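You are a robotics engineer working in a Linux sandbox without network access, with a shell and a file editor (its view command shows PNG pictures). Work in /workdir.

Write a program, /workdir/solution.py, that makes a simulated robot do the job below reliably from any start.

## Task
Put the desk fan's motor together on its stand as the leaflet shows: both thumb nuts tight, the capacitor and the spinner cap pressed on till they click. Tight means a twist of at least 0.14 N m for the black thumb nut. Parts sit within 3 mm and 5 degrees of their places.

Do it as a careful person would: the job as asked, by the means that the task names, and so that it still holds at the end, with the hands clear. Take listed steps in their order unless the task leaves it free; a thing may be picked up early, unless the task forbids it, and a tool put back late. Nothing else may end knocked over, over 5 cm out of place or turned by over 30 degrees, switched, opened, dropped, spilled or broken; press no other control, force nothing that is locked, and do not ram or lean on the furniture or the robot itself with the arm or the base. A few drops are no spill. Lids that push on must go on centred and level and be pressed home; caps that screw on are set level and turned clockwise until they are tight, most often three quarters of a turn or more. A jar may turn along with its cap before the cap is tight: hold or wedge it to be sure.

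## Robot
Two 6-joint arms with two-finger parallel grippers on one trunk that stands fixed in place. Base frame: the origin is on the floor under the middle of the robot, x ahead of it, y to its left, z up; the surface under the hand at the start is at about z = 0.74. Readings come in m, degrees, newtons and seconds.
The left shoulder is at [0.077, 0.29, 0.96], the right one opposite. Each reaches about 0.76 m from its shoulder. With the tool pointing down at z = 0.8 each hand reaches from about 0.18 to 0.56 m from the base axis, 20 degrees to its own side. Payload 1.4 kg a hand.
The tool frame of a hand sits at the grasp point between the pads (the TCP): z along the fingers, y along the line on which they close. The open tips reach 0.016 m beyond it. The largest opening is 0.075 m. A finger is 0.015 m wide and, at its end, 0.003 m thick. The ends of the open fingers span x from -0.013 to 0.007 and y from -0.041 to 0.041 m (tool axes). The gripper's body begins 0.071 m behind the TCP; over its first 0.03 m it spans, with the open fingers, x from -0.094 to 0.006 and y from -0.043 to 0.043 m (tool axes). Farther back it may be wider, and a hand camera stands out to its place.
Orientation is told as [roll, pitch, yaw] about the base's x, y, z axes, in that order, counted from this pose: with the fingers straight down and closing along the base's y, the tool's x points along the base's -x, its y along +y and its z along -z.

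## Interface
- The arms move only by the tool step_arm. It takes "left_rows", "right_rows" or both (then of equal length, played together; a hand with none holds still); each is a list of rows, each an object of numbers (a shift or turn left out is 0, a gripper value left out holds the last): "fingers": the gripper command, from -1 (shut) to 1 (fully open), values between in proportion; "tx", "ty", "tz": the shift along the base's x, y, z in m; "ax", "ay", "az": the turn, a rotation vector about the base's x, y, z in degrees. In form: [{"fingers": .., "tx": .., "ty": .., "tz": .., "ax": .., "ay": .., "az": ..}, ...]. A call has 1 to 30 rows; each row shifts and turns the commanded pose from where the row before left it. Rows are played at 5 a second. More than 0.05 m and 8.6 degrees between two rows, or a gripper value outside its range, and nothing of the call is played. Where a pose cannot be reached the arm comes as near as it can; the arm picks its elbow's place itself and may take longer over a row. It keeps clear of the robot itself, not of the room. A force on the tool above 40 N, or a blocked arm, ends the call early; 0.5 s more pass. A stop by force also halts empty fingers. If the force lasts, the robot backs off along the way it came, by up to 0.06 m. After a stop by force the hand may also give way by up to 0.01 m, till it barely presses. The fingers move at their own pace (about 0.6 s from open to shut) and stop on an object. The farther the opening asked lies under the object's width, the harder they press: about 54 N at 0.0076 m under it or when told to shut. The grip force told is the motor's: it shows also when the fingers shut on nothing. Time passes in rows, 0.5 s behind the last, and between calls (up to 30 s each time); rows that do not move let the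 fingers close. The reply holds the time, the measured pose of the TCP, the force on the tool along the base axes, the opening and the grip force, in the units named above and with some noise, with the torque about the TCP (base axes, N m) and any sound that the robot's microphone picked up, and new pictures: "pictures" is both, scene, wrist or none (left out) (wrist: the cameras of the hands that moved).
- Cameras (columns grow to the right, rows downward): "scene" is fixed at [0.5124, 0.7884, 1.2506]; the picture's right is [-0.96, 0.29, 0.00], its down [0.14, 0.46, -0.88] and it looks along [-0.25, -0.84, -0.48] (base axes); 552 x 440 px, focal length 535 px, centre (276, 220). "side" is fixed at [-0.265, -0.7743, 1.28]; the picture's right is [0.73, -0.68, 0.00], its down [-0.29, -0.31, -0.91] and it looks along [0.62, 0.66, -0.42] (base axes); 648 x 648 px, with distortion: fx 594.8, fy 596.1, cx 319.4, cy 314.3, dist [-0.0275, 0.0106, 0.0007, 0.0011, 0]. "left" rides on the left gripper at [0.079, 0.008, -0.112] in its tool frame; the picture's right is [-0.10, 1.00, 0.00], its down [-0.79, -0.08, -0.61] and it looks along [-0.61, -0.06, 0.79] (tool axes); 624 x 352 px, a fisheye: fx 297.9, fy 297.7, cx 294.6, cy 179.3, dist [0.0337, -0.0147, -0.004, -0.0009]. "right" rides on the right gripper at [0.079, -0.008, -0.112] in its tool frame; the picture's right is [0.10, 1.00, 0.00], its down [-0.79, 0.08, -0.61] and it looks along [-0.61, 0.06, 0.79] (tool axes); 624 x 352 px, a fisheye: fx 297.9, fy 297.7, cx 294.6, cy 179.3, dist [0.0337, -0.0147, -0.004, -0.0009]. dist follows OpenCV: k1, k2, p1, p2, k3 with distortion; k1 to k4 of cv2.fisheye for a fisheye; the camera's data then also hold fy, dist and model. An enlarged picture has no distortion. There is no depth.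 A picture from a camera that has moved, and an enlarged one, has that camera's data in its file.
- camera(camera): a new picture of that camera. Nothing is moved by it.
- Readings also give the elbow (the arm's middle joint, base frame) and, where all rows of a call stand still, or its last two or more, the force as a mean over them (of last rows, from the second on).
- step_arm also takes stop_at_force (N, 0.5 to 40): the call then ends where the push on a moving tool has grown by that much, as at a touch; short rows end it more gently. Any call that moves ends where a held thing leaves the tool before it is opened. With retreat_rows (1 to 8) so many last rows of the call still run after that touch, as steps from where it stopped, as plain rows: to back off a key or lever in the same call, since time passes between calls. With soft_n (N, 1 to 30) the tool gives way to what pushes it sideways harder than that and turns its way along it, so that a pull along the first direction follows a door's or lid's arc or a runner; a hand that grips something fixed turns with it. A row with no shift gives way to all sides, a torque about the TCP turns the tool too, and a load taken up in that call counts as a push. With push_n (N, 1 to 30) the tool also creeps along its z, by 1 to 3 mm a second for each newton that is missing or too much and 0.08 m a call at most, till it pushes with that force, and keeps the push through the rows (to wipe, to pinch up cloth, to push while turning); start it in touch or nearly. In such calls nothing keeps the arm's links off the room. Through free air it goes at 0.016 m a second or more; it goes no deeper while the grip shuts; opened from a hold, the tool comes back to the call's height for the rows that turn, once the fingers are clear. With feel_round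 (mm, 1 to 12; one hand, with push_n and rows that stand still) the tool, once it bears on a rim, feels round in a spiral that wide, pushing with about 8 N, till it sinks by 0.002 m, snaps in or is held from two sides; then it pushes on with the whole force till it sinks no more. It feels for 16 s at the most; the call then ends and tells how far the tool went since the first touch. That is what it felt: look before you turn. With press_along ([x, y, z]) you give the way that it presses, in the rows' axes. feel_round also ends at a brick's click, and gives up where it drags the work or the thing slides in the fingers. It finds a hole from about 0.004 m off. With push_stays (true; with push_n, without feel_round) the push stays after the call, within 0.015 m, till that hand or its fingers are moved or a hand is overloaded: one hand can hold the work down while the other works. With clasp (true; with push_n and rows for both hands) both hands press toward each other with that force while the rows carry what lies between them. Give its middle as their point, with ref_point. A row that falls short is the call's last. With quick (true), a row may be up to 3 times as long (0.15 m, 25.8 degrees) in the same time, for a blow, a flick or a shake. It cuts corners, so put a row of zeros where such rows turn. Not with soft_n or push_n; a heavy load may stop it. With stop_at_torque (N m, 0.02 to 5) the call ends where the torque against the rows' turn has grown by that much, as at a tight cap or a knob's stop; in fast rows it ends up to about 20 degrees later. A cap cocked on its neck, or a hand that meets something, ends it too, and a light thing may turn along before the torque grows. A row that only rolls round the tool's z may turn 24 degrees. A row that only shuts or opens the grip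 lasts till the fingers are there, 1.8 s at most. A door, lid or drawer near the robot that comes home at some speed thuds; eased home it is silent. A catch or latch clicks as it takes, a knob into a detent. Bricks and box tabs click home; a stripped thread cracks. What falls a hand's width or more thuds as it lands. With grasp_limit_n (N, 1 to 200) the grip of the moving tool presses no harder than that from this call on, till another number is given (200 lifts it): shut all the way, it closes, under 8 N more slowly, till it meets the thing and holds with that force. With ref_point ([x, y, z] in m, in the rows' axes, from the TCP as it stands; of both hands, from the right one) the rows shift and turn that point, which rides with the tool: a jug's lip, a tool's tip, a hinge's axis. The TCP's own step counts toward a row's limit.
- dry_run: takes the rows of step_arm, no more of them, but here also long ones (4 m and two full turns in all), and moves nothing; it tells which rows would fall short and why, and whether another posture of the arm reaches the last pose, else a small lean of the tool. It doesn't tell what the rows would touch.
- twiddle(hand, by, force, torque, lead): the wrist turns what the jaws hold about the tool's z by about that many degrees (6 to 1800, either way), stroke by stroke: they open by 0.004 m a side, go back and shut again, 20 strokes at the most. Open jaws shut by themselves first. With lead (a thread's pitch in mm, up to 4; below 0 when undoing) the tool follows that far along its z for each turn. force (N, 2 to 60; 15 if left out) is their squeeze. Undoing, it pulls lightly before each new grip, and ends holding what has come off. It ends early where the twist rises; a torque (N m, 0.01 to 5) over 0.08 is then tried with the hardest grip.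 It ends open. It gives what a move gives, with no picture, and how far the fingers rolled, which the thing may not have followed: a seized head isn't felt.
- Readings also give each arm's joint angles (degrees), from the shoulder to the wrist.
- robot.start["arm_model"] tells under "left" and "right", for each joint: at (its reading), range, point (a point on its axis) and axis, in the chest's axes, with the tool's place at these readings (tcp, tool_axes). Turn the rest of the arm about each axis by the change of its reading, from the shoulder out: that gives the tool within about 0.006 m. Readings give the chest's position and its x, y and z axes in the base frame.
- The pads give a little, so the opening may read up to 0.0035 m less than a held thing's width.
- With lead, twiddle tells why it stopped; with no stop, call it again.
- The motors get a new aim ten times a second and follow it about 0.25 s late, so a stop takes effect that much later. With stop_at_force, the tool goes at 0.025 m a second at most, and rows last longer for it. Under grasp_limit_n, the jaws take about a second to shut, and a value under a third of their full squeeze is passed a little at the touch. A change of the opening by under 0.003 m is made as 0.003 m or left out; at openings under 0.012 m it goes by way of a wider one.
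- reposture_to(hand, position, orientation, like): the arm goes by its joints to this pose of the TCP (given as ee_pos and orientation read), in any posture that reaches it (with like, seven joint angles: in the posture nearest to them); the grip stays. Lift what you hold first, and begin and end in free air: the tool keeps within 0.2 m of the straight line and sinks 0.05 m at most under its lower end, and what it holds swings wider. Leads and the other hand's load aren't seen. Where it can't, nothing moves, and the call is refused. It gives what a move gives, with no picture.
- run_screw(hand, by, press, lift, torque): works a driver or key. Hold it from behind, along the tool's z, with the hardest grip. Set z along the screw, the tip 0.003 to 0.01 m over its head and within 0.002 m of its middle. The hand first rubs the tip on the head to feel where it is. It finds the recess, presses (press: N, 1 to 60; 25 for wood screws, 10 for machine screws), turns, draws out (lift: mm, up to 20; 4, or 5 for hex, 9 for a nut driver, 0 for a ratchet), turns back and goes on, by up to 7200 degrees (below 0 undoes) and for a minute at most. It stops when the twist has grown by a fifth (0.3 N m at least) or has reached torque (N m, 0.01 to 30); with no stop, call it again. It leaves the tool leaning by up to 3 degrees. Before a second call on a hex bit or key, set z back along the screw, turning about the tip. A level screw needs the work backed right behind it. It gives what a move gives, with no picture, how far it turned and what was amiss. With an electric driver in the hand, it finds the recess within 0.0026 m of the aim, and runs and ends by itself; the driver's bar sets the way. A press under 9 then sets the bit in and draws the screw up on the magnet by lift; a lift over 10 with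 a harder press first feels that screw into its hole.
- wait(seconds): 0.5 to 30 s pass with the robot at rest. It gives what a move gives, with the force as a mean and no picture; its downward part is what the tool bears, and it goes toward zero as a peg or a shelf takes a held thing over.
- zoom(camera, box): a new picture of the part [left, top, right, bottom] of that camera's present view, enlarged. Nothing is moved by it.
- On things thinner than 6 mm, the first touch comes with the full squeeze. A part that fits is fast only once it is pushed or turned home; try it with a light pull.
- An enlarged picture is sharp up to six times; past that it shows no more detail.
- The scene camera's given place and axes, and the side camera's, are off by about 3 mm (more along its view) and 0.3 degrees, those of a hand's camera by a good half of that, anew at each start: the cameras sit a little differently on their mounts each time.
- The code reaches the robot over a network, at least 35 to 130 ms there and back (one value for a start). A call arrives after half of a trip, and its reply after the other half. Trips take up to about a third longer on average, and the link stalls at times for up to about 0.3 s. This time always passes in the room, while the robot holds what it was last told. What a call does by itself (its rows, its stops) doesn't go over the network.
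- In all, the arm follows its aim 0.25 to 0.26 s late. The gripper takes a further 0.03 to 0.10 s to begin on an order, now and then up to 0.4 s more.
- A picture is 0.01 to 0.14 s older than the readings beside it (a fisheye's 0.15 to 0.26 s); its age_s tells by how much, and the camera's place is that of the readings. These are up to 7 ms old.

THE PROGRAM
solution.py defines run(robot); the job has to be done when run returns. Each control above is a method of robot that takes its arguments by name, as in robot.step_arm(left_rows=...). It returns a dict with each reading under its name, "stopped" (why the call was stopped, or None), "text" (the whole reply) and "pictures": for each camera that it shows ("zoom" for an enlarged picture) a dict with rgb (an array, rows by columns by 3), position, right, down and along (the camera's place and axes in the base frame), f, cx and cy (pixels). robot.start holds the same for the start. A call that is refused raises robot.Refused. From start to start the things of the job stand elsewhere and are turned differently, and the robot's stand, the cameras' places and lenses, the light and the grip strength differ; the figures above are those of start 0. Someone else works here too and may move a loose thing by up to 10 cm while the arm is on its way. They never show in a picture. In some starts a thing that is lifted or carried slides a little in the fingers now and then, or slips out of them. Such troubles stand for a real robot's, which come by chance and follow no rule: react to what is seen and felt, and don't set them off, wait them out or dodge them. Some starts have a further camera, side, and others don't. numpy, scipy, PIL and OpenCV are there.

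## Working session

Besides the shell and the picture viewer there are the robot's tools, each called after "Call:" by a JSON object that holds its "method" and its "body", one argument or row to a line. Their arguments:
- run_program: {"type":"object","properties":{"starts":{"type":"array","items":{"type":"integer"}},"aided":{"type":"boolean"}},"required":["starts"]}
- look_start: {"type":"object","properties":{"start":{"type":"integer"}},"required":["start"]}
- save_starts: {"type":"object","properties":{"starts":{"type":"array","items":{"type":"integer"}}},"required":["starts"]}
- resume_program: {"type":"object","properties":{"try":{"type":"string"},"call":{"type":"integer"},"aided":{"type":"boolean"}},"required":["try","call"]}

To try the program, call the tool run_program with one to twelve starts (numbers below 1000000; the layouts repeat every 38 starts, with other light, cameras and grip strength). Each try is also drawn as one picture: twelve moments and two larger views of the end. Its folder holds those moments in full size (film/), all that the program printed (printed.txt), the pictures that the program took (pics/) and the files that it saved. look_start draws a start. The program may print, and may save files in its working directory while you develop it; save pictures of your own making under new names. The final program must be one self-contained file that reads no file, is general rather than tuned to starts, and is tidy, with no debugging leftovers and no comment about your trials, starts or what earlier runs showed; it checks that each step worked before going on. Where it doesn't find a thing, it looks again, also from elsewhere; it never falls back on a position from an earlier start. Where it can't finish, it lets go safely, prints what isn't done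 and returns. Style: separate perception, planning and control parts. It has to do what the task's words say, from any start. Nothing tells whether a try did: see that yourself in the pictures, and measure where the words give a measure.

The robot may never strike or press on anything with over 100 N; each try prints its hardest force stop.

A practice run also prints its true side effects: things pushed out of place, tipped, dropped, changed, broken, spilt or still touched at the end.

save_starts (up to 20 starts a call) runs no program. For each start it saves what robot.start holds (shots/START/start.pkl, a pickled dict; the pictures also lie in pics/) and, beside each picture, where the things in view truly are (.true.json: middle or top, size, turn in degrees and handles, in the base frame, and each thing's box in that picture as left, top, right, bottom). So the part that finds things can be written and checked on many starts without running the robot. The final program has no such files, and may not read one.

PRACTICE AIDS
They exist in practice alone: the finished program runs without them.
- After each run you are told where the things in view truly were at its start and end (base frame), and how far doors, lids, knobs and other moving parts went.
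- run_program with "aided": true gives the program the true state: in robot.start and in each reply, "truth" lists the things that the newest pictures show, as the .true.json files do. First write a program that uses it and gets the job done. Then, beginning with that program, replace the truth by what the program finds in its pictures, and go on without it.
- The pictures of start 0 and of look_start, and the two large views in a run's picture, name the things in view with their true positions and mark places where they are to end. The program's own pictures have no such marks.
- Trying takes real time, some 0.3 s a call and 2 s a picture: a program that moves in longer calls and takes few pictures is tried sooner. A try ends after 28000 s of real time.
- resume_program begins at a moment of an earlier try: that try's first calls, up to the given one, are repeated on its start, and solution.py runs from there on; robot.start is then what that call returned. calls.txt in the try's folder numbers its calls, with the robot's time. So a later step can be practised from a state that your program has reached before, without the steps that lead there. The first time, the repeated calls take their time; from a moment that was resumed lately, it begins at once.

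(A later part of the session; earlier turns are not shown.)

```bash
cd /workdir && cat src/15_things.py src/20_fit.py
```

```text
def corner_spots(half=25.5):
    return list(itertools.product((half, -half), repeat=2))


def stand_shape():
    """The stand, seen from the motor's axis on the table; x points to the capacitor's clip."""
    solids = [rounded_box((-60, 85), (-55, 55), (0, 12), 2.7), slab(31, 4.7, 12, 15.4),
              cylinder(12, 15.4, 23, bore=7.9, count=48)]
    solids += [cylinder(5.15, 15.4, 35, x, y) for x, y in corner_spots()]
    tip = [(2.4 * np.cos(a), 82.6 + 2.4 * np.sin(a)) for a in np.radians([0, 20, 40, 60, 80])]
    for s in (1, -1):
        solids += [lathe([(2.4, 35)] + tip, 25.5 * s, 25.5 * s, count=24),
                   box((29.4 * s, 31.1 * s), (-21, 21), (15.4, 21.5)),
                   box((-21, 21), (29.4 * s, 31.1 * s), (15.4, 21.5)),
                   box((49.4, 71), (19 * s, 21.85 * s), (12, 18.7)),
                   box((49.4, 52.3), (9.1 * s, 19 * s), (12, 18.7)),
                   box((68.1, 71), (9.1 * s, 19 * s), (12, 18.7))]
    return Shape(solids)


def stator_shape():
    holes = [(x, y, 3.1) for x, y in corner_spots()] + [(0, 0, 18.25)]
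    return Shape([slab(31, 5.2, 0, 18, holes=holes), cylinder(27, 18, 26, bore=19, weight=0),
                  cylinder(27, -8, 0, bore=19, weight=0)])


def rotor_shape():
    return Shape([lathe([(3, 0), (3.95, 1), (3.95, 16.2)], weight=0.3),
                  lathe([(15.95, 16.2), (17.15, 17.4), (17.15, 33), (15.95, 34.2)], count=48),
                  lathe([(3.98, 34.2), (3.98, 68), (2.97, 69)]), lathe([(2.97, 69), (2.97, 104), (2, 105)])])


def cap_shape():
    dome = [(12.08 * np.cos(a), 12.1 + 10.05 * np.sin(a)) for a in np.radians([0, 8, 20, 32, 45, 58, 72, 86])]
    return Shape([cylinder(12.1, 0, 12.1), lathe(dome)])


def shell_shape():
    vents = [(19 * np.cos(a), 19 * np.sin(a), 3.87) for a in np.radians(np.arange(22.5, 360, 45))]
    solids = [slab(31, 5, 13, 16, holes=[(x, y, 3.1) for x, y in corner_spots()] + vents + [(0, 0, 4.3)]),
              cylinder(9, 16, 21, bore=4.3)]
    solids += [cylinder(5.4, 0, 13, x, y, bore=3.1, weight=0.5) for x, y in corner_spots()]
    for s in (1, -1):
        solids += [box((29.2 * s, 31 * s), (-21, 21), (4, 13), weight=0.5),
                   box((-21, 21), (29.2 * s, 31 * s), (4, 13), weight=0.5)]
    return Shape(solids)


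def blade_shape():
    rim = np.array([(16.3, 7.4, 14.9), (32, 18.3, 14.9), (42.4, 29.3, 15.1), (49.3, 34.2, 15.2), (57.8, 36.2, 15.4),
                    (69.5, 33.1, 15.3), (86.3, 11.7, 10.8), (84, -19.3, 6.1), (65, -41.1, 2.8), (51.6, -45.4, 2.8),
                    (40.4, -44, 2.6), (32.7, -39.2, 2.5), (25.9, -31.8, 2.5), (13.9, -11.6, 2.6)])
    return Shape([cylinder(18.05, 0, 25.9, bore=3.25, count=48)]
                 + [Solid(rim @ yawed(a).T, weight=0.15, sheet=True) for a in (0, 120, 240)])


def finger_solids(side, gap):
    """A finger in the tool's frame: its tip, its shank and its foot."""
    def section(z, back, inner, front_outer, back_outer):
        corners = [(6.7, inner), (6.7, front_outer), (back, inner), (back, back_outer)]
        return [(x, side * (gap / MM / 2 + y), z) for x, y in corners]

    end = [(x, side * (gap / MM / 2 + y), 16) for x in (-3.3, 5.5) for y in (0.7, 2.0)]
    knee, root = section(-13.2, -31, 0.8, 7.6, 4.1), section(-56, -68, 3, 25.7, 8)
    solids = [Solid(end + section(15, -4.3, 0.5, 2.6, 1.5) + knee, spacing=1.0), Solid(knee + root, spacing=3),
              Solid(root + section(-71, -94, 3, 25.7, 14), weight=0, spacing=6)]
    for solid in solids[:2]:
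        solid.edges[np.min(np.abs(solid.edges[:, 2:3] / MM - (-13.2, -56)), axis=1) < 0.01, 12] = 0
    return solids


@functools.lru_cache(maxsize=None)
def hand_of_gap(millimetres):
    body = [box((-94, 7), (-50, 50), (-101, -70), weight=0, spacing=10),
            cylinder(33, -170, -101, -44, weight=0, spacing=12, count=12),
            box((-90, 10), (-40, 40), (-275, -170), weight=0, spacing=20),
            box((-15, 80), (-14, 14), (-145, -125), weight=0, spacing=10)]
    fingers = finger_solids(1, millimetres * MM) + finger_solids(-1, millimetres * MM)
    shape = Shape(fingers + body)
    shape.sharp[:] = False
    return shape


def hand_shape(gap):
    """The hand in the tool's frame, without its camera."""
    return hand_of_gap(round(gap / MM * 2) / 2)


CAMERA_BODY = Shape([lathe([(12, -146), (22, -132), (22, -116), (12, -102)], 88, 0, count=8, weight=0, spacing=8)])
ROBOT_SHELF = Shape([box((-100, 150), (-420, 420), (835, 890), weight=0, spacing=10)])


class Kind:
    """A kind of thing. Lengths come in mm.

    fold: how many turns about its z look alike (0: it is round). two_way: it is the same upside down.
    seats: where it belongs on the stand. mouth: how far over a seat it begins to engage.
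    widths: across x, y and, if it may be taken by its ends, z. holds: the heights at which the pads may take it.
    """

    def __init__(self, name, shape, fold, two_way=False, seats=(), mouth=0, widths=(), holds=(), weight=0.1):
        self.name, self.shape, self.fold, self.two_way, self.weight = name, shape, fold, two_way, weight
        self.seats = [pose(np.array(seat) * MM) for seat in seats]
        self.mouth, self.widths, self.holds = mouth * MM, np.array(widths) * MM, np.array(holds) * MM
        self.flip = pose(2 * shape.centre * UP, about((0, 1, 0), 180))
        self.alike = pose(rotation=turns(UP, np.linspace(0, 2 * np.pi, fold or 36, endpoint=False)))
        if two_way:
            self.alike = np.concatenate([self.alike, self.alike @ self.flip])
        self.tumbles = len(widths) == 3


STAND = Kind("stand", stand_shape(), 1, widths=(62, 62), holds=(19,), weight=0)
BUSH = Kind("bush", Shape([cylinder(7.15, 0, 16.2, bore=4.3, count=48)]), 0, True,
            seats=[(0, 0, 18)], mouth=5, widths=(14, 14, 16), holds=(13, 11, 8))
STATOR = Kind("stator", stator_shape(), 4, True, seats=[(0, 0, 35)], mouth=50, widths=(62, 62), holds=(8, 11),
              weight=2.0)
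ROTOR = Kind("rotor", rotor_shape(), 0, seats=[(0, 0, 18)], mouth=27, widths=(8, 8), holds=(56, 62), weight=1.0)
COLLAR = Kind("collar", Shape([cylinder(7.06, 0, 11.1, bore=4.35, count=48)]), 0, True,
              seats=[(0, 0, 52.2)], mouth=71, widths=(14, 14, 11), holds=(5.5, 7.5))
SHELL = Kind("shell", shell_shape(), 4, seats=[(0, 0, 53)], mouth=57, widths=(62, 62), holds=(8, 11), weight=0.4)
NUT = Kind("thumb nut", Shape([cylinder(9.9, 3, 13.1, bore=2.9, count=48), cylinder(6, 0, 3, bore=2.9)]), 0,
           seats=[(25.5, 25.5, 69), (-25.5, -25.5, 69)], mouth=16, widths=(20, 20, 13), holds=(8, 10))
CAPACITOR = Kind("capacitor", Shape([rounded_box((-7, 7), (-18, 18), (0, 25), 1.6)]), 2,
                 seats=[(60.2, 0, 12)], mouth=7, widths=(14, 36, 25), holds=(16, 12.5))
BLADE = Kind("fan blade", blade_shape(), 3, seats=[(0, 0, 86.5)], mouth=36.5, widths=(36, 36), holds=(20.5, 22),
             weight=0.3)
CAP = Kind("spinner cap", cap_shape(), 0, seats=[(0, 0, 113)], mouth=10, widths=(24, 24, 21), holds=(7, 9))
SMALL_BOARD = Kind("small board", Shape([box((-135, 135), (-70, 70), (0, 8), spacing=3)], 8 * MM), 2)
LARGE_BOARD = Kind("large board", Shape([box((-145, 145), (-100, 100), (0, 8), spacing=3)], 8 * MM), 2)
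# ======================================================================================
# Perception
# ======================================================================================

class Picture:
    """A picture with its lens and the pose of its camera (x right, y down, z ahead)."""

    def __init__(self, data):
        self.rgb = data.get("rgb")
        axes = np.array([data["right"], data["down"], data["along"]], float).T
        self.pose = pose(data["position"], Rotation.from_matrix(axes).as_matrix())
        self.focal = np.array([data["f"], data.get("fy", data["f"])], float)
        self.centre = np.array([data["cx"], data["cy"]], float) - 0.5
        self.fisheye = data.get("model") == "fisheye"
        self.dist = np.array(data.get("dist", np.zeros(5)), float)
        self.size = np.array(self.rgb.shape[1::-1])
        self.blockers = []
        self._gradients = {}

    @property
    def eye(self):
        return self.pose[:3, 3]

    def _bend(self, r):
        """Distance from the picture's centre, in focal lengths, of a ray r = tan(angle) off the axis."""
        k = self.dist
        if self.fisheye:
            a = np.arctan(r)
            return a * (1 + k[0] * a ** 2 + k[1] * a ** 4 + k[2] * a ** 6 + k[3] * a ** 8)
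        return r * (1 + k[0] * r ** 2 + k[1] * r ** 4)

    def project(self, points):
        local = (np.atleast_2d(points) - self.eye) @ self.pose[:3, :3]
        flat = local[:, :2] / np.maximum(local[:, 2:], 1e-4)
        r = np.maximum(np.linalg.norm(flat, axis=1, keepdims=True), 1e-9)
        return self.centre + self.focal * flat * self._bend(r) / r

    def rays(self, pixels):
        flat = (np.atleast_2d(pixels) - self.centre) / self.focal
        bent = np.maximum(np.linalg.norm(flat, axis=1, keepdims=True), 1e-9)
        table = np.tan(np.linspace(0, 1.4, 4000))
        r = np.interp(bent, self._bend(table), table)
        return unit(np.c_[flat * r / bent, np.ones(len(flat))]) @ self.pose[:3, :3].T

    def at_height(self, pixels, z):
        """Where the rays through these pixels meet the level z."""
        rays = self.rays(pixels)
        return self.eye + rays * (z - self.eye[2]) / np.minimum(rays[:, 2:], -0.02)

    def contains(self, pixels, margin=2):
        return np.all((pixels >= margin) & (pixels <= self.size - 1 - margin), axis=1)

    def pixels_per_metre(self, point):
        across = unit(np.cross(point - self.eye, self.pose[:3, 1]))
        return float(np.linalg.norm(np.diff(self.project([point, point + MM * across]), axis=0)) / MM)

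    def hidden(self, points, others=()):
        """Whether the hands or the other things, as (shape, pose), hide these points."""
        result = np.zeros(len(points), bool)
        for shape, T in list(self.blockers) + list(others):
            back = inverse(T)
            result |= shape.blocks(carry(back, points), carry(back, self.eye))
        return result

    def gradients(self, blur=1.0):
        """Products of the colour gradients (xx, xy, yy), in units of the picture's grain."""
        if blur not in self._gradients:
            image = cv2.GaussianBlur(np.sqrt(self.rgb.astype(np.float32) + 12), (0, 0), blur)
            gx = cv2.Scharr(image, cv2.CV_32F, 1, 0, scale=1 / 32)
            gy = cv2.Scharr(image, cv2.CV_32F, 0, 1, scale=1 / 32)
            tensor = np.dstack([(gx * gx).sum(2), (gx * gy).sum(2), (gy * gy).sum(2)])
            grain = max(np.percentile(tensor[::3, ::3, 0] + tensor[::3, ::3, 2], 35), (0.025 / blur) ** 2)
            self._gradients[blur] = (tensor / grain).astype(np.float32)
        return self._gradients[blur]


def edge_strength(tensor, normals):
    """From 0 to 1: how clearly the picture has an edge across these normals. Also the plain gradient."""
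    nx, ny = normals[..., 0], normals[..., 1]
    across = np.maximum(tensor[..., 0] * nx * nx + 2 * tensor[..., 1] * nx * ny + tensor[..., 2] * ny * ny, 1e-9)
    aligned = across / (tensor[..., 0] + tensor[..., 2] + 1e-6)
    return across / (across + 12.0) * np.clip((aligned - 0.7) / 0.2, 0, 1), np.sqrt(across)


class Outline:
    """The edges of a shape at a pose as they would show in a picture."""

    def __init__(self, picture, shape, T, others=(), most=700):
        index = shape.edges_seen_from(carry(inverse(T), picture.eye))
        pixels = picture.project(carry(T, shape.points[index]))
        whole = shape.lengths[index].sum()
        index = index[picture.contains(pixels, 3)]
        index = index[~picture.hidden(carry(T, shape.points[index]), others)]
        self.share = shape.lengths[index].sum() / max(whole, 1e-9)
        self.index = index[::1 + len(index) // most]
        self.picture, self.shape = picture, shape
        self.place(T)

    def place(self, T):
        self.points = carry(T, self.shape.points[self.index])
        self.pixels = self.picture.project(self.points)
        tangents = self.shape.tangents[self.index] @ T[:3, :3].T
        along = self.picture.project(self.points + 1e-4 * tangents) - self.pixels
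        self.normals = unit(along[:, ::-1] * (1, -1))
        self.weights = np.linalg.norm(along, axis=1) / 1e-4 * self.shape.lengths[self.index]

    def slopes(self):
        """How far each edge point moves across its edge, in pixels for a metre along each axis."""
        moved = [self.picture.project(self.points + 1e-4 * axis) - self.pixels for axis in np.eye(3)]
        return np.einsum("kij,ij->ik", np.array(moved), self.normals) / 1e-4

    def matches(self, reach, blur=1.0):
        """Offsets and strengths of the picture's edges along each normal, within reach pixels."""
        steps = np.arange(-np.ceil(reach) - 1, np.ceil(reach) + 1.1, max(0.5, blur / 2))
        grid = (self.pixels[:, None] + steps[None, :, None] * self.normals[:, None]).astype(np.float32)
        tensor = cv2.remap(self.picture.gradients(blur), grid[..., 0], grid[..., 1], cv2.INTER_LINEAR)
        strength, size = edge_strength(tensor, self.normals[:, None])
        before, here, after = size[:, :-2], size[:, 1:-1], size[:, 2:]
        peak = (here > before) & (here >= after)
        finer = 0.5 * (before - after) / np.minimum(before - 2 * here + after, -1e-9)
        strength = np.where(peak, strength[:, 1:-1] * (here / (size.max(1, keepdims=True) + 1e-9)) ** 0.3, 0)
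        offsets = steps[1:-1] + np.where(peak, finer, 0) * (steps[1] - steps[0])
        best = np.argsort(-strength, axis=1)[:, :4]
        return np.take_along_axis(offsets, best, 1), np.take_along_axis(strength, best, 1)

    def support(self, tolerance=1.2):
        """For each edge point, from 0 to 1: how well the picture bears it out."""
        offsets, strength = self.matches(3 * tolerance)
        return (strength * np.exp(-0.5 * (offsets / tolerance) ** 2)).max(1)


class Fit:
    """A pose found in pictures, how well its edges are borne out (score, 0 to 1), the share of them
    that is in view, and the information matrix of its twist."""

    def __init__(self, T, score=0.0, share=0.0, information=None):
        self.pose, self.score, self.share = T, score, share
        self.information = np.zeros((6, 6)) if information is None else information


def fit_edges(pictures, shape, T, reach, belief=None, others=()):
    """Moves the shape from the pose T, which is up to reach (m) off, onto the edges in the pictures.

    belief is (pose, information matrix): what is known of the pose without the pictures.
    """
    believed, firmness = belief or (T, np.linalg.inv(doubt_of(0.03, 15)))
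    scales = [picture.pixels_per_metre(T[:3, 3]) for picture in pictures]
    widths = [max(reach * max(scales) / 2, 1.5)]
    while widths[-1] > 0.9:
        widths.append(max(widths[-1] * 0.55, 0.8))
    outlines, information = [], np.zeros((6, 6))
    for stage, widest in enumerate(widths + [0.8]):
        if stage % 2 == 0 or stage == len(widths):
            outlines = [Outline(picture, shape, T, others) for picture in pictures]
        terms = []
        for outline, scale in zip(outlines, scales):
            if len(outline.index) < 8:
                continue
            width = max(widest * scale / max(scales), 0.8)
            outline.place(T)
            slopes = outline.slopes()
            jacobian = np.c_[slopes, np.cross(outline.points - T[:3, 3], slopes)]
            terms.append((jacobian, outline.weights, width, *outline.matches(2.5 * width, 2.0 if width > 4 else 1.0)))
        if not terms:
            return Fit(T)
        twist, lead = np.zeros(6), twist_between(T, believed)
        for _ in range(8):
            information, pull = np.zeros((6, 6)), firmness @ lead
            for jacobian, weights, width, offsets, strength in terms:
                odds = strength * np.exp(-0.5 * ((offsets - (jacobian @ twist)[:, None]) / width) ** 2)
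                odds *= (weights / (12 * width ** 2) / (odds.sum(1) + 0.15))[:, None]
                information += jacobian.T @ (jacobian * odds.sum(1)[:, None])
                pull += jacobian.T @ (odds * offsets).sum(1)
            twist = np.linalg.solve(information + firmness, pull)
        T = nudged(T, twist)
    outlines = [outline for outline in outlines if len(outline.index) >= 8]
    for outline in outlines:
        outline.place(T)
    score = np.average(np.concatenate([outline.support() for outline in outlines]),
                       weights=np.concatenate([outline.weights for outline in outlines]))
    return Fit(T, float(score), max(outline.share for outline in outlines), information)


def slide_outlines(picture, shape, guesses, reach, others=(), keep=4, grain=0.5 * MM):
    """Slides the outline of each guess over the picture by up to reach (m); gives the best poses."""
    scale = picture.pixels_per_metre(guesses[0][:3, 3])
    cell = max(2, int(round(grain * scale)))
    span = int(np.ceil(reach * scale / cell))
    tensor = picture.gradients(1.0 if cell < 4 else 2.0)
    maps = []
    for angle in np.arange(12) * np.pi / 12:
        strength, size = edge_strength(tensor, np.array([np.cos(angle), np.sin(angle)], np.float32))
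        strength = cv2.dilate(strength * size / (size + 4), np.ones((cell + 1, cell + 1), np.uint8))
        strength = cv2.GaussianBlur(strength[cell // 2::cell, cell // 2::cell], (0, 0), 0.7)
        maps.append(np.pad(strength - 0.6 * cv2.blur(strength, (11, 11)), span + 1))
    found = []
    for T in guesses:
        outline = Outline(picture, shape, T, others, most=260)
        if len(outline.index) < 12:
            continue
        bins = np.round(np.arctan2(outline.normals[:, 1], outline.normals[:, 0]) * 12 / np.pi).astype(int) % 12
        total = np.zeros((2 * span + 1, 2 * span + 1), np.float32)
        for (u, v), k, weight in zip((outline.pixels // cell).astype(int) + 1, bins, outline.weights):
            total += np.float32(weight) * maps[k][v:v + 2 * span + 1, u:u + 2 * span + 1]
        v, u = np.unravel_index(total.argmax(), total.shape)
        old, new = picture.rays(picture.project(T[:3, 3]) + [(0, 0), ((u - span) * cell, (v - span) * cell)])
        moved = pose(picture.eye + new * np.linalg.norm(T[:3, 3] - picture.eye), swing(old, new) @ T[:3, :3])
        found.append((total.max() / outline.weights.sum() * outline.share ** 0.3, moved))
    return [T for _, T in sorted(found, key=lambda item: -item[0])[:keep]]
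```

```bash
cd /workdir && cat src/30_kin.py src/35_world.py src/40_eyes.py
```

```text
# ======================================================================================
# Arm model
# ======================================================================================

TOOL_DOWN = np.diag([-1.0, 1.0, -1.0])


def tool_rotation(yaw, lean=0.0):
    """The tool's axes with the fingers down and leaning away from the camera, then turned by yaw."""
    return turns(UP, np.radians(yaw)) @ turns([0, -1.0, 0], np.radians(lean)) @ TOOL_DOWN


class Chain:
    """The arm as its motors know it: a turning base, three parallel joints and a wrist of two.

    Joint angles are in radians; all methods take one of a kind or a stack.
    """

    def __init__(self, model, chest):
        real = [k for k, axis in enumerate(model["axis"]) if np.linalg.norm(axis) > 0.5]
        self.real = real
        self.at = np.radians(model["at"])[real]
        self.limits = np.radians(model["range"])[real]
        self.points = np.array(model["point"])[real] + chest
        self.axes = unit(np.array(model["axis"])[real])
        self.tool = pose(np.array(model["tcp"]) + chest,
                         Rotation.from_matrix(np.array(model["tool_axes"]).T).as_matrix())
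        self.outward = np.cross(self.axes[1], UP)
        wrist = self.points[4] + self.axes[4] * ((self.points[5] - self.points[4]) @ self.axes[4])
        self.wrist = carry(inverse(self.tool), wrist)
        plane = (np.vstack([self.points[1:4], wrist]) - self.points[0]) @ (self.outward + 1j * UP)
        self.shoulder, self.links = plane[0], np.diff(plane)

    def frames(self, q):
        """The tool's pose, and a point on each joint's axis and its direction."""
        q = np.asarray(q, float)
        T, points, axes = np.broadcast_to(np.eye(4), q.shape[:-1] + (4, 4)), [], []
        for k, (point, axis) in enumerate(zip(self.points, self.axes)):
            points.append(carry(T, point))
            axes.append(T[..., :3, :3] @ axis)
            rotation = turns(axis, q[..., k] - self.at[k])
            T = T @ pose(point - rotation @ point, rotation)
        return T @ self.tool, np.stack(points, -2), np.stack(axes, -2)

    def forward(self, q):
        return self.frames(q)[0]

    def solve(self, T):
        """Joint angles for a tool pose, elbow up, whatever the limits; nan beyond the arm's length."""
        def angle(a, b, axis):
            return np.arctan2(np.cross(a, b) @ axis, np.sum(a * b, -1) - (a @ axis) * (b @ axis))

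        pitch, side, roll = self.axes[3:]
        wrist = carry(T, self.wrist) - self.points[0]
        base = angle(self.outward, wrist, self.axes[0])
        rest = turns(self.axes[0], -base) @ T[..., :3, :3] @ self.tool[:3, :3].T
        pointing = rest @ roll
        level = np.cross(side, pitch) * np.sign(np.cross(side, pitch) @ roll)
        aside = (np.arcsin(np.clip(pointing @ pitch, -1, 1)) * np.sign(np.cross(side, level) @ pitch)
                 - angle(level, roll, side))
        bow = angle(turns(side, aside) @ roll, pointing, pitch)
        spin = angle(side, turns(side, -aside) @ turns(pitch, -bow) @ rest @ side, roll)
        upper, fore, hand = self.links
        span = np.hypot(wrist[..., 0], wrist[..., 1]) + 1j * wrist[..., 2] - self.shoulder - hand * np.exp(-1j * bow)
        cosine = (abs(span) ** 2 + abs(upper) ** 2 - abs(fore) ** 2) / (2 * abs(span) * abs(upper))
        raised = abs(upper) * np.exp(1j * (np.angle(span) + np.arccos(np.where(np.abs(cosine) < 1, cosine, np.nan))))
        with np.errstate(invalid="ignore"):
            first, second = -np.angle(raised / upper), -np.angle((span - raised) / fore)
        q = self.at + np.stack([base, first, second - first, bow - second, aside, spin], -1)
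        middle = self.limits.mean(1)
        return middle + wrap(q - middle, 2 * np.pi)

    def slack(self, q):
        """How far, in degrees, the posture is from a joint's limit or from the stretched elbow."""
        stretched = self.at[2] + np.angle(self.links[1] / self.links[0])
        margins = np.minimum(q - self.limits[:, 0], self.limits[:, 1] - q).min(-1)
        return np.nan_to_num(np.degrees(np.minimum(margins, (q[..., 2] - stretched) / 2 - 0.1)), nan=-90.0)

    def loads(self, q):
        """The torques of the arm's own weight on its joints (N m)."""
        T, points, axes = self.frames(q)
        centres = [(points[..., k, :] + points[..., k + 1, :]) / 2 for k in range(1, 5)] + [carry(T, (-0.035, 0, -0.1))]
        torques = np.zeros(np.shape(q))
        for last, (mass, centre) in enumerate(zip((1.3, 1.0, 0.45, 0.4, 0.75), centres), 2):
            moments = np.cross(centre[..., None, :] - points[..., :last, :], -9.81 * mass * UP)
            torques[..., :last] += np.sum(moments * axes[..., :last, :], -1)
        return torques


class TrueArm:
    """Where the tool really is for given joint readings.

    Its errors: the joints' zeros (6), their give under the arm's weight (4), the play in them, which
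    changes as they move (6), the place of the base (6) and that of the tool on the wrist (6).
    The first joint bears no weight, so it trails its motor by its backlash either way.
    """

    ZERO, GIVE, PLAY, BASE, TOOL = slice(0, 6), slice(6, 10), slice(10, 16), slice(16, 22), slice(22, 28)
    PLAY_SIZE = np.radians([0.06, 0.05, 0.05, 0.12, 0.12, 0.12])
    BACKLASH = np.radians(0.12)

    def __init__(self, chain):
        self.chain, self.trail = chain, 0.0
        self.errors = np.zeros(28)
        self.errors[self.GIVE] = np.radians([0.03, 0.03, 0.5, 0.4])
        self.doubt = np.r_[np.radians([1.5, 0.6, 1.0, 3.0, 1.3, 2.6, 0.05, 0.12, 0.45, 0.5]), self.PLAY_SIZE,
                           np.array([6, 4, 3]) * MM, np.radians([0.25, 0.35, 0.1]),
                           np.full(3, 0.6 * MM), np.radians([0.2] * 3)]

    def _bent(self, q):
        bend = self.errors[self.ZERO] + self.errors[self.PLAY]
        return bend + np.r_[0, self.errors[self.GIVE], 0] * self.chain.loads(q) - self.trail * np.eye(6)[0]

    def follow(self, motion):
        """Takes note of a motion of the joints."""
        self.trail = float(np.clip(self.trail + motion[0], -self.BACKLASH, self.BACKLASH))

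    def _ends(self):
        foot = self.chain.points[0]
        return nudged(pose(foot), self.errors[self.BASE]) @ pose(-foot), nudged(np.eye(4), self.errors[self.TOOL])

    def forward(self, q):
        base, tool = self._ends()
        return base @ self.chain.forward(q + self._bent(q)) @ tool

    def solve(self, T):
        """The joint readings at which the tool is really at T."""
        base, tool = self._ends()
        real = self.chain.solve(inverse(base) @ T @ inverse(tool))
        return real - self._bent(real - self._bent(real))

    def slopes(self, q, point):
        """The twist, at a point that rides with the tool, for a unit of each error."""
        T, points, axes = self.chain.frames(q + self._bent(q))
        joints = np.r_[np.cross(axes, point - points).T, axes.T]
        return np.c_[joints, (joints * self.chain.loads(q))[:, 1:5], joints, lever(point - points[0]),
                     lever(point - T[:3, 3]) @ both(T[:3, :3])]

# ======================================================================================
# What is believed of the room
# ======================================================================================

TABLE = 0.74
BOARD_TOP = TABLE + 8 * MM
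KINDS = (STAND, SMALL_BOARD, LARGE_BOARD, BUSH, STATOR, ROTOR, COLLAR, SHELL, NUT, NUT, CAPACITOR, BLADE, CAP)
STATES = 2 * 28 + 6 * len(KINDS)


class Room:
    pose = np.eye(4)

    def slopes(self, point):
        return np.zeros((6, STATES))


ROOM = Room()


def read_pose(readings, side):
    rotation = Rotation.from_euler("xyz", readings[side + "_orientation"], degrees=True).as_matrix()
    return pose(readings[side + "_ee_pos"], rotation @ TOOL_DOWN)


class Hand:
    """An arm's joint readings (q), its opening, its camera's place on it and what it holds."""

    def __init__(self, side, start, states):
        self.side, self.states = side, states
        self.chain = Chain(start["arm_model"][side], np.array(start["chest position"]))
        self.model = TrueArm(self.chain)
        self.base = self.chain.points[0]
        self.lens = Picture(start["pictures"][side])
        self.told_mount = inverse(read_pose(start, side)) @ self.lens.pose
        self.mount = self.told_mount
        self.q, self.gap = self.chain.solve(read_pose(start, side)), start[side + "_finger_gap"]
        self.q_when_seen = self.q
        self.load = None

    @property
    def pose(self):
        return self.model.forward(self.q)

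    def bodies(self):
        T = self.pose
        return [(hand_shape(self.gap), T), (CAMERA_BODY, T)]

    def slopes(self, point):
        out = np.zeros((6, STATES))
        out[:, self.states] = self.model.slopes(self.q, point)
        return out

    def correct(self, step):
        self.model.errors += step[self.states]


class Thing:
    """A thing of the job. Its pose is kept in the frame of its parent: the room, the stand or a hand."""

    def __init__(self, kind, states):
        self.kind, self.shape, self.states = kind, kind.shape, states
        self.parent, self.local = ROOM, None

    @property
    def found(self):
        return self.local is not None

    @property
    def pose(self):
        return self.parent.pose @ self.local

    @property
    def centre(self):
        return carry(self.pose, self.shape.centre)

    def slopes(self, point):
        out = self.parent.slopes(point)
        out[:, self.states] = lever(point - self.pose[:3, 3]) @ both(self.parent.pose[:3, :3])
        return out

    def correct(self, step):
        if self.found:
            self.local = nudged(self.local, step[self.states])


class World:
    """A Kalman filter over the errors of both arms and the poses of the things."""

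    def __init__(self, start):
        self.hands = [Hand(side, start, slice(28 * k, 28 * k + 28)) for k, side in enumerate(("left", "right"))]
        self.things = [Thing(kind, slice(56 + 6 * k, 62 + 6 * k)) for k, kind in enumerate(KINDS)]
        self.stand, self.boards, self.parts = self.things[0], self.things[1:3], self.things[3:]
        self.fixtures = [(ROBOT_SHELF, np.eye(4))]
        self.covariance = np.diag(np.r_[np.tile(self.hands[0].model.doubt, 2), np.zeros(STATES - 56)] ** 2)

    def of_kind(self, kind):
        return [thing for thing in self.things if thing.kind is kind]

    def bodies(self, *left_out):
        return [(thing.shape, thing.pose) for thing in self.things if thing.found and thing not in left_out]

    def place(self, thing, parent, T, doubt):
        """Starts afresh with the thing at T on its parent; doubt is a covariance in the room's axes."""
        thing.parent, thing.local = parent, inverse(parent.pose) @ T
        self.covariance[thing.states, :] = self.covariance[:, thing.states] = 0
        self.loosen(thing, doubt)

    def loosen(self, thing, doubt):
        axes = both(thing.parent.pose[:3, :3])
        self.covariance[thing.states, thing.states] += axes.T @ doubt @ axes

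    def _slopes(self, thing, observer):
        point = thing.pose[:3, 3]
        return thing.slopes(point) - observer.slopes(point)

    def doubt(self, thing, observer):
        """Covariance of the thing's pose as it would show to the observer."""
        slopes = self._slopes(thing, observer)
        return slopes @ self.covariance @ slopes.T

    def forget_play(self, hand):
        """The farther an arm has moved since its last picture, the less is known of the play in it."""
        kept = np.exp(-0.03 - np.abs(hand.q - hand.q_when_seen).sum() / np.radians(50))
        play = np.arange(STATES)[hand.states][TrueArm.PLAY]
        hand.model.errors[TrueArm.PLAY] *= kept
        self.covariance[play, :] *= kept
        self.covariance[:, play] *= kept
        self.covariance[play, play] += (1 - kept ** 2) * TrueArm.PLAY_SIZE ** 2
        hand.q_when_seen = hand.q

    def observe(self, thing, observer, T, information):
        """Takes in that the thing shows at T from where the observer is believed to be."""
        seen, axes = inverse(observer.pose) @ T, observer.pose[:3, :3]
        done = np.zeros(STATES)
        for _ in range(3):
            turned = both(observer.pose[:3, :3] @ axes.T)
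            weight, slopes = turned @ information @ turned.T, self._slopes(thing, observer)
            shared = self.covariance @ slopes.T
            gain = shared @ np.linalg.solve(weight @ slopes @ shared + np.eye(6), weight)
            step = gain @ (twist_between(thing.pose, observer.pose @ seen) + slopes @ done) - done
            for item in self.hands + self.things:
                item.correct(step)
            done += step
        self.covariance -= gain @ shared.T
        self.covariance = (self.covariance + self.covariance.T) / 2
# ======================================================================================
# Measuring things with the hand cameras
# ======================================================================================

GOOD_FIT = 0.5


def sober(fit, thing, eye):
    """The information in a fit, less what small faults of the shape and the lens take from it."""
    shape, T = thing.shape, fit.pose
    centre = carry(T, shape.centre)
    distance = np.linalg.norm(centre - eye)
    depth = distance * (0.001 + 0.08 * MM / shape.radius)
    floor = doubt_of((0.1 * MM, 0.1 * MM, depth), 0.06 + np.degrees(0.08 * MM / shape.radius),
                     frame=swing(UP, centre - eye))
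    if thing.kind.fold == 0:
        floor += doubt_of(0, 0, 90, T[:3, :3])
    floor = lever(T[:3, 3] - centre) @ floor @ lever(T[:3, 3] - centre).T
    return np.linalg.solve(np.eye(6) + fit.information @ floor, fit.information)


def reach_of(shape, T, doubt):
    """How far the shape's edges may lie from where they are expected."""
    moves = [lever(corner - T[:3, 3])[:3] for corner in carry(T, shape.hull[::max(1, len(shape.hull) // 12)])]
    return 2.5 * np.sqrt(max(np.linalg.eigvalsh(move @ doubt @ move.T)[-1] for move in moves))


def attitudes(kind):
    """Rotations that stand for all the ways in which a loose thing may lie."""
    def tilted(degrees, count):
        return [yawed(a) @ about((0, 1, 0), degrees) for a in np.linspace(0, 360, count, endpoint=False)]

    if kind.fold == 0:
        ways = tilted(0, 1) + tilted(25, 8) + tilted(65, 12) + tilted(90, 24)[:12 if kind.two_way else 24]
        return ways if kind.two_way else ways + tilted(115, 12) + tilted(155, 8) + tilted(180, 1)
    if kind.tumbles:
        faces = [about((0, 1, 0), a) for a in (0, 25, -25, 65, 90, 115)] + [about((1, 0, 0), 90)]
        faces += [about((1, 0, 0), a) @ face for a in (15, -15) for face in (faces[0], faces[4])]
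        return [yawed(a) @ face for a in range(0, 180, 15) for face in faces]
    leans = [np.eye(3)] + [about(yawed(a)[0], 11) for a in range(0, 360, 72) if kind.seats]
    return [lean @ yawed(a) for a in np.arange(0, 360 / kind.fold, 10) for lean in leans]


class Eyes:
    def __init__(self, robot, world):
        self.robot, self.world = robot, world
        self.random = np.random.default_rng(0)

    def adopt(self, hand, data):
        picture = Picture(data)
        picture.hand = hand
        hand.q = hand.chain.solve(picture.pose @ inverse(hand.told_mount))
        self.world.forget_play(hand)
        return self.aligned(picture)

    def aligned(self, picture):
        """Puts the picture's camera where it is now believed to be."""
        picture.pose = picture.hand.pose @ picture.hand.mount
        picture.blockers = [body for hand in self.world.hands for body in hand.bodies()[:1 + (hand is not picture.hand)]]
        return picture

    def wide(self, hand):
        return self.adopt(hand, self.robot.camera(camera=hand.side)["pictures"][hand.side])

    def zoom(self, hand, points, margin):
        """An enlarged picture of these points and the margin (m) around them; None if they are out of view."""
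        lens = hand.lens
        lens.pose = hand.pose @ hand.mount
        pixels = lens.project(points)
        margin *= lens.pixels_per_metre(np.mean(points, axis=0))
        low, high = np.maximum(pixels.min(0) - margin, 0), np.minimum(pixels.max(0) + margin, lens.size)
        if np.any(high - low < 8):
            return None
        half = np.minimum(np.maximum((high - low) / 2, 52), lens.size / 2)
        middle = np.clip((low + high) / 2, half, lens.size - half)
        corners = [int(round(value)) for value in np.r_[middle - half, middle + half]]
        return self.adopt(hand, self.robot.zoom(camera=hand.side, box=corners)["pictures"]["zoom"])

    def close_up(self, hand, thing):
        doubt = self.world.doubt(thing, hand)
        margin = reach_of(thing.shape, thing.pose, doubt) + 3 * MM
        return self.zoom(hand, carry(thing.pose, thing.shape.hull), margin)

    def match(self, picture, thing):
        """The best fit of a thing near where it is expected."""
        self.aligned(picture)
        shape, T, others = thing.shape, thing.pose, self.world.bodies(thing)
        doubt = self.world.doubt(thing, picture.hand)
        reach = reach_of(shape, T, doubt)
        belief = T, np.linalg.inv(4 * doubt + doubt_of(0.5 * MM, 0.5))
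        starts = [T]
        if reach > 4 * MM:
            twists = self.random.multivariate_normal(np.zeros(6), doubt, int(min(reach / MM, 30)))
            guesses = [T] + [nudged(T, twist) for twist in twists]
            starts += slide_outlines(picture, shape, guesses, reach, others, 3, max(0.5 * MM, shape.radius / 100))
        fits = [fit_edges([picture], shape, start, min(reach + 0.5 * MM, 4 * MM), belief, others) for start in starts]
        return max(fits, key=lambda fit: fit.score)

    def accept(self, picture, thing, fit):
        self.world.observe(thing, picture.hand, fit.pose, sober(fit, thing, picture.eye))

    def measure(self, hand, thing, picture=None):
        """Looks at a thing where it is expected and takes in what shows; tells whether it was there."""
        picture = picture or self.close_up(hand, thing)
        if picture is None:
            return False
        fit = self.match(picture, thing)
        if fit.score < GOOD_FIT or fit.share < 0.15:
            return False
        self.accept(picture, thing, fit)
        return True

    def calibrate(self, picture):
        """Finds the camera's true place on the hand from the open fingers in a wide picture."""
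        hand = picture.hand
        picture.blockers = []
        belief = hand.pose, np.linalg.inv(doubt_of(2 * MM, 0.15))
        fit = fit_edges([picture], hand_shape(hand.gap), hand.pose, 5 * MM, belief)
        if fit.score > GOOD_FIT:
            hand.mount = inverse(fit.pose) @ picture.pose
        return fit

    def identify(self, picture, thing, centre, reach):
        """Fits of a thing that lies any way up with its middle near centre, the best first."""
        self.aligned(picture)
        shape, others = thing.shape, self.world.bodies(thing)
        guesses = [pose(centre - rotation @ shape.centre, rotation) for rotation in attitudes(thing.kind)]
        starts = slide_outlines(picture, shape, guesses, reach, others, 8, max(0.5 * MM, shape.radius / 60))
        firmness = np.linalg.inv(doubt_of(5 * MM, 12, 20))
        fits = [fit_edges([picture], shape, T, max(2.5 * MM, shape.radius / 10), (T, firmness), others) for T in starts]
        return sorted(fits, key=lambda fit: -fit.score)
```

```bash
cd /workdir && cat src/50_plan.py
```

```text
# ======================================================================================
# Planning
# ======================================================================================

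PAD_SPOTS = ((1, 10, 0.0), (1, 7, 0.1), (1, 12.5, 0.4), (3.7, 13, 1.2), (-2.5, 13, 1.2))
WIDEST = 0.075
APPROACH = 30 * MM
TRAVEL_MARGIN = 20 * MM


def gaps(poses, bodies, obstacles, most):
    """For each tool pose: how far, up to most, the bodies on the tool are from the table and the obstacles."""
    least = np.full(len(poses), most)
    for shape, local in bodies:
        T = poses @ local
        corners = carry(T, shape.hull)
        low, high = corners.min(1), corners.max(1)
        least = np.minimum(least, low[:, 2] - TABLE)
        for other, U, other_low, other_high in obstacles:
            near = np.flatnonzero(np.all((low < other_high + most) & (high > other_low - most), axis=1))
            relative = inverse(U) @ T[near]
            for solid, probes, X in ((other, shape.probes, relative), (shape, other.probes, inverse(relative))):
                if len(near):
                    distances = solid.distance(carry(X, probes).reshape(-1, 3), most)
                    least[near] = np.minimum(least[near], distances.reshape(len(near), -1).min(1))
    return least


def boxed(bodies):
    """Obstacles, each with the box around it."""
    return [(shape, T, carry(T, shape.hull).min(0), carry(T, shape.hull).max(0)) for shape, T in bodies]


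def bare_hand(gap):
    return [(hand_shape(gap), np.eye(4)), (CAMERA_BODY, np.eye(4))]


def backed_off(T, distance):
    return shifted(T, -distance * T[..., :3, 2])


def raised(T, heights):
    return shifted(T, np.multiply.outer(heights, UP))


def steepness(T):
    """Degrees between the fingers and straight down."""
    return np.degrees(np.arccos(np.clip(-T[..., 2, 2], -1, 1)))


@functools.lru_cache(maxsize=None)
def grasps_of(kind):
    """The tool's poses in a thing's frame that grip it, with their widths and how poor they are."""
    leans = np.arange(-180, 180, 5)
    ways = [(tool_rotation(a, leans), kind.widths[int(a % 180 == 0)], kind.holds, 0.0)
            for a in range(0, 360, 90 if kind.fold else 15)]
    if kind.tumbles:
        ways += [(about((1, 0, 0), a) @ tool_rotation(0, leans), kind.widths[2], kind.shape.centre[2:], 2.0)
                 for a in (90, -90)]
    holds, widths, costs = [], [], []
    for rotations, width, heights, way_cost in ways:
        for (rank, height), (x, z, spot_cost) in itertools.product(enumerate(heights), PAD_SPOTS):
            holds.append(pose(height * UP - rotations @ np.array([x, 0, z]) * MM, rotations))
            widths.append(np.full(len(leans), width))
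            costs.append(np.full(len(leans), way_cost + spot_cost + 0.3 * rank))
    holds, widths, costs = np.concatenate(holds), np.concatenate(widths), np.concatenate(costs)
    if kind.two_way:
        return np.concatenate([holds, kind.flip @ holds]), np.tile(widths, 2), np.tile(costs, 2)
    return holds, widths, costs


def levelled(thing):
    """The thing's pose; if it is round, spun so that its y is level."""
    T = thing.pose
    if thing.kind.fold:
        return T
    return pose(T[:3, 3], swing(UP, T[:3, 2]) @ yawed(heading(T[:3, 2])))


class Reach:
    """A pose of the tool, with the opening that the fingers have there when they don't grip."""

    def __init__(self, T, width, opening, cost):
        self.pose, self.width, self.opening, self.cost = T, width, opening, cost


class Planner:
    def __init__(self, world):
        self.world = world
        self.random = np.random.default_rng(0)

    def obstacles(self, *left_out):
        held = [hand.load for hand in self.world.hands]
        return boxed(self.world.bodies(*left_out, *held) + self.world.fixtures)

    def strain(self, hand, poses):
        """The cost of tool poses for the arm: infinite out of reach."""
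        q = hand.model.solve(poses)
        slack = hand.chain.slack(q)
        with np.errstate(invalid="ignore"):
            cost = (np.maximum(12 - slack, 0) / 5) ** 2 + (q[..., 5] / 2.5) ** 2
        return np.where(slack > 2.5, cost, np.inf)

    # ---- paths

    def _lifted(self, hand, q, height):
        """A posture with the tool turned as at q but at this height, as little nearer to the base as need be."""
        T = hand.model.forward(q)
        inward = unit((hand.base - T[:3, 3]) * (1, 1, 0))
        options = hand.model.solve(shifted(T, max(height - T[2, 3], 0) * UP + np.outer(np.arange(0, 0.2, 0.01), inward)))
        options = options[hand.chain.slack(options) > 3]
        return options[0] if len(options) else q

    def _detours(self, hand, start, goal):
        yield []
        for height in (0.83, 0.87, 0.91, 0.95):
            first, last = self._lifted(hand, start, height), self._lifted(hand, goal, height)
            yield [first, last]
            yield [first, np.r_[last[:5], first[5]], last]
            yield [first, np.r_[first[:5], last[5]], last]
        for _ in range(40):
            height = self.random.uniform(0.85, 0.97)
            first, last = self._lifted(hand, start, height), self._lifted(hand, goal, height)
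            between = (first + last) / 2 + self.random.normal(size=6) * np.radians([10, 15, 15, 20, 10, 40])
            if hand.chain.slack(between) > 3:
                yield [first, between, last]

    def route(self, hand, goal, gap):
        """Postures that lead clear of everything to the goal, and the room at each; None if there are none."""
        bodies = bare_hand(gap) + ([(hand.load.shape, hand.load.local)] if hand.load else [])
        obstacles = self.obstacles() + boxed([b for other in self.world.hands if other is not hand for b in other.bodies()])
        best, best_spare = None, -0.4 * TRAVEL_MARGIN
        for vias in self._detours(hand, hand.q, goal):
            stops = [hand.q] + vias + [goal]
            legs = [np.linspace(a, b, 2 + int(np.abs(b - a).max() / np.radians(2.5)))[1:] for a, b in zip(stops, stops[1:])]
            path = np.vstack([hand.q] + legs)
            poses = hand.model.forward(path)
            room = gaps(poses, bodies, obstacles, 1.5 * TRAVEL_MARGIN)
            tips = carry(poses, [(0, 0, 0), (0.05, 0, 0)])
            way = np.r_[0, np.cumsum(np.linalg.norm(np.diff(tips, axis=0), axis=2).max(1))]
            ends = np.minimum(room[[0, -1]], 0.6 * room[[0, -1]])
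            needed = np.minimum(np.minimum(ends[0] + 0.15 * way, ends[1] + 0.15 * (way[-1] - way)), TRAVEL_MARGIN)
            spare = (room - needed).min()
            if spare >= -1e-6:
                return path, room
            if spare > best_spare and np.all(room > 0.5 * needed):
                best, best_spare = (path, room), spare
        return best

    # ---- grasps

    def picks(self, hand, thing, onward, wanted=6):
        """The best way to take the thing. onward(hold, width) is the cost of going on with it, or None."""
        T = levelled(thing)
        holds, widths, costs = grasps_of(thing.kind)
        poses = T @ holds
        usable = np.flatnonzero((steepness(poses) < 56) & (np.abs(poses[:, 2, 1]) < 0.4))
        holds, widths, poses = holds[usable], widths[usable], poses[usable]
        costs = costs[usable] + (steepness(poses) / 25) ** 2 + (poses[:, 2, 1] / 0.2) ** 2
        costs += np.maximum(self.strain(hand, poses), 0.5 * self.strain(hand, backed_off(poses, APPROACH)))
        obstacles, itself = self.obstacles(thing), boxed([(thing.shape, thing.pose)])
        known, best, tried = {}, None, 0
        for k in np.argsort(costs)[:np.isfinite(costs).sum()]:
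            if best and (costs[k] > best.cost or tried >= wanted):
                break
            if carry(poses[k], hand_shape(widths[k]).hull)[:, 2].min() < TABLE + 1.5 * MM:
                continue
            load = inverse(holds[k])
            key = (load[:3, 0 if thing.kind.fold else 2:] * (1000, 1000, 1e4, 1e4)[0 if thing.kind.fold else 2:]).round()
            key = tuple(key.ravel() + 0.0)
            if key in known and known[key] is None:
                continue
            for extra in (12 * MM, 7 * MM):
                opening = min(widths[k] + extra, WIDEST)
                way = backed_off(poses[k], np.array([[0], [0.3], [1]]) * APPROACH)
                room = gaps(way[:1], bare_hand(opening), obstacles, 6 * MM).min()
                if room > 1.5 * MM:
                    break
            if room < 1.5 * MM:
                continue
            if key not in known:
                known[key] = onward(load, widths[k])
            if known[key] is None:
                continue
            room = min(room, gaps(way, bare_hand(opening), obstacles + itself, 6 * MM).min())
            if room < 1.5 * MM:
                continue
            tried += 1
            cost = costs[k] + known[key].cost + 3 * (1 - room / (6 * MM)) ** 2 + (extra < 12 * MM)
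            if best is None or cost < best.cost:
                best = Reach(poses[k], widths[k], opening, cost)
        return best

    def _best_release(self, hand, poses, costs, heights, width, obstacles, load=()):
        """Of these tool poses, reached from above over these heights, the best to let go at."""
        costs = costs + (steepness(poses) / 25) ** 2
        costs = costs + np.max([self.strain(hand, raised(poses, height)) for height in heights], axis=0)
        opening, best = min(width + 6 * MM, WIDEST), None
        for k in np.argsort(costs)[:min(np.isfinite(costs).sum(), 40)]:
            if best and costs[k] > best.cost:
                break
            room = gaps(poses[k:k + 1], bare_hand(opening), obstacles, 6 * MM).min()
            if room > 1.2 * MM:
                room = min(room, gaps(raised(poses[k], heights), bare_hand(opening), obstacles, 6 * MM).min())
                room = min(room, gaps(raised(poses[k], heights[1:]), load, obstacles, 6 * MM).min())
            cost = costs[k] + 3 * (1 - room / (6 * MM)) ** 2
            if room > 1.2 * MM and (best is None or cost < best.cost):
                best = Reach(poses[k], width, opening, cost)
        return best

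    def seating(self, hand, thing, seat, load, width, steepest=40, short=0.0):
        """The best tool pose that puts a thing, held at load in the tool's frame, on its seat."""
        poses = self.world.stand.pose @ seat @ thing.kind.alike @ inverse(load)
        poses = poses[steepness(poses) < steepest]
        heights = np.linspace(short, thing.kind.mouth + 12 * MM, 4)
        if len(poses) == 0:
            return None
        best = self._best_release(hand, raised(poses, short), np.zeros(len(poses)), heights - short, width,
                                  self.obstacles(thing))
        return best and Reach(raised(best.pose, -short), width, best.opening, best.cost)
```

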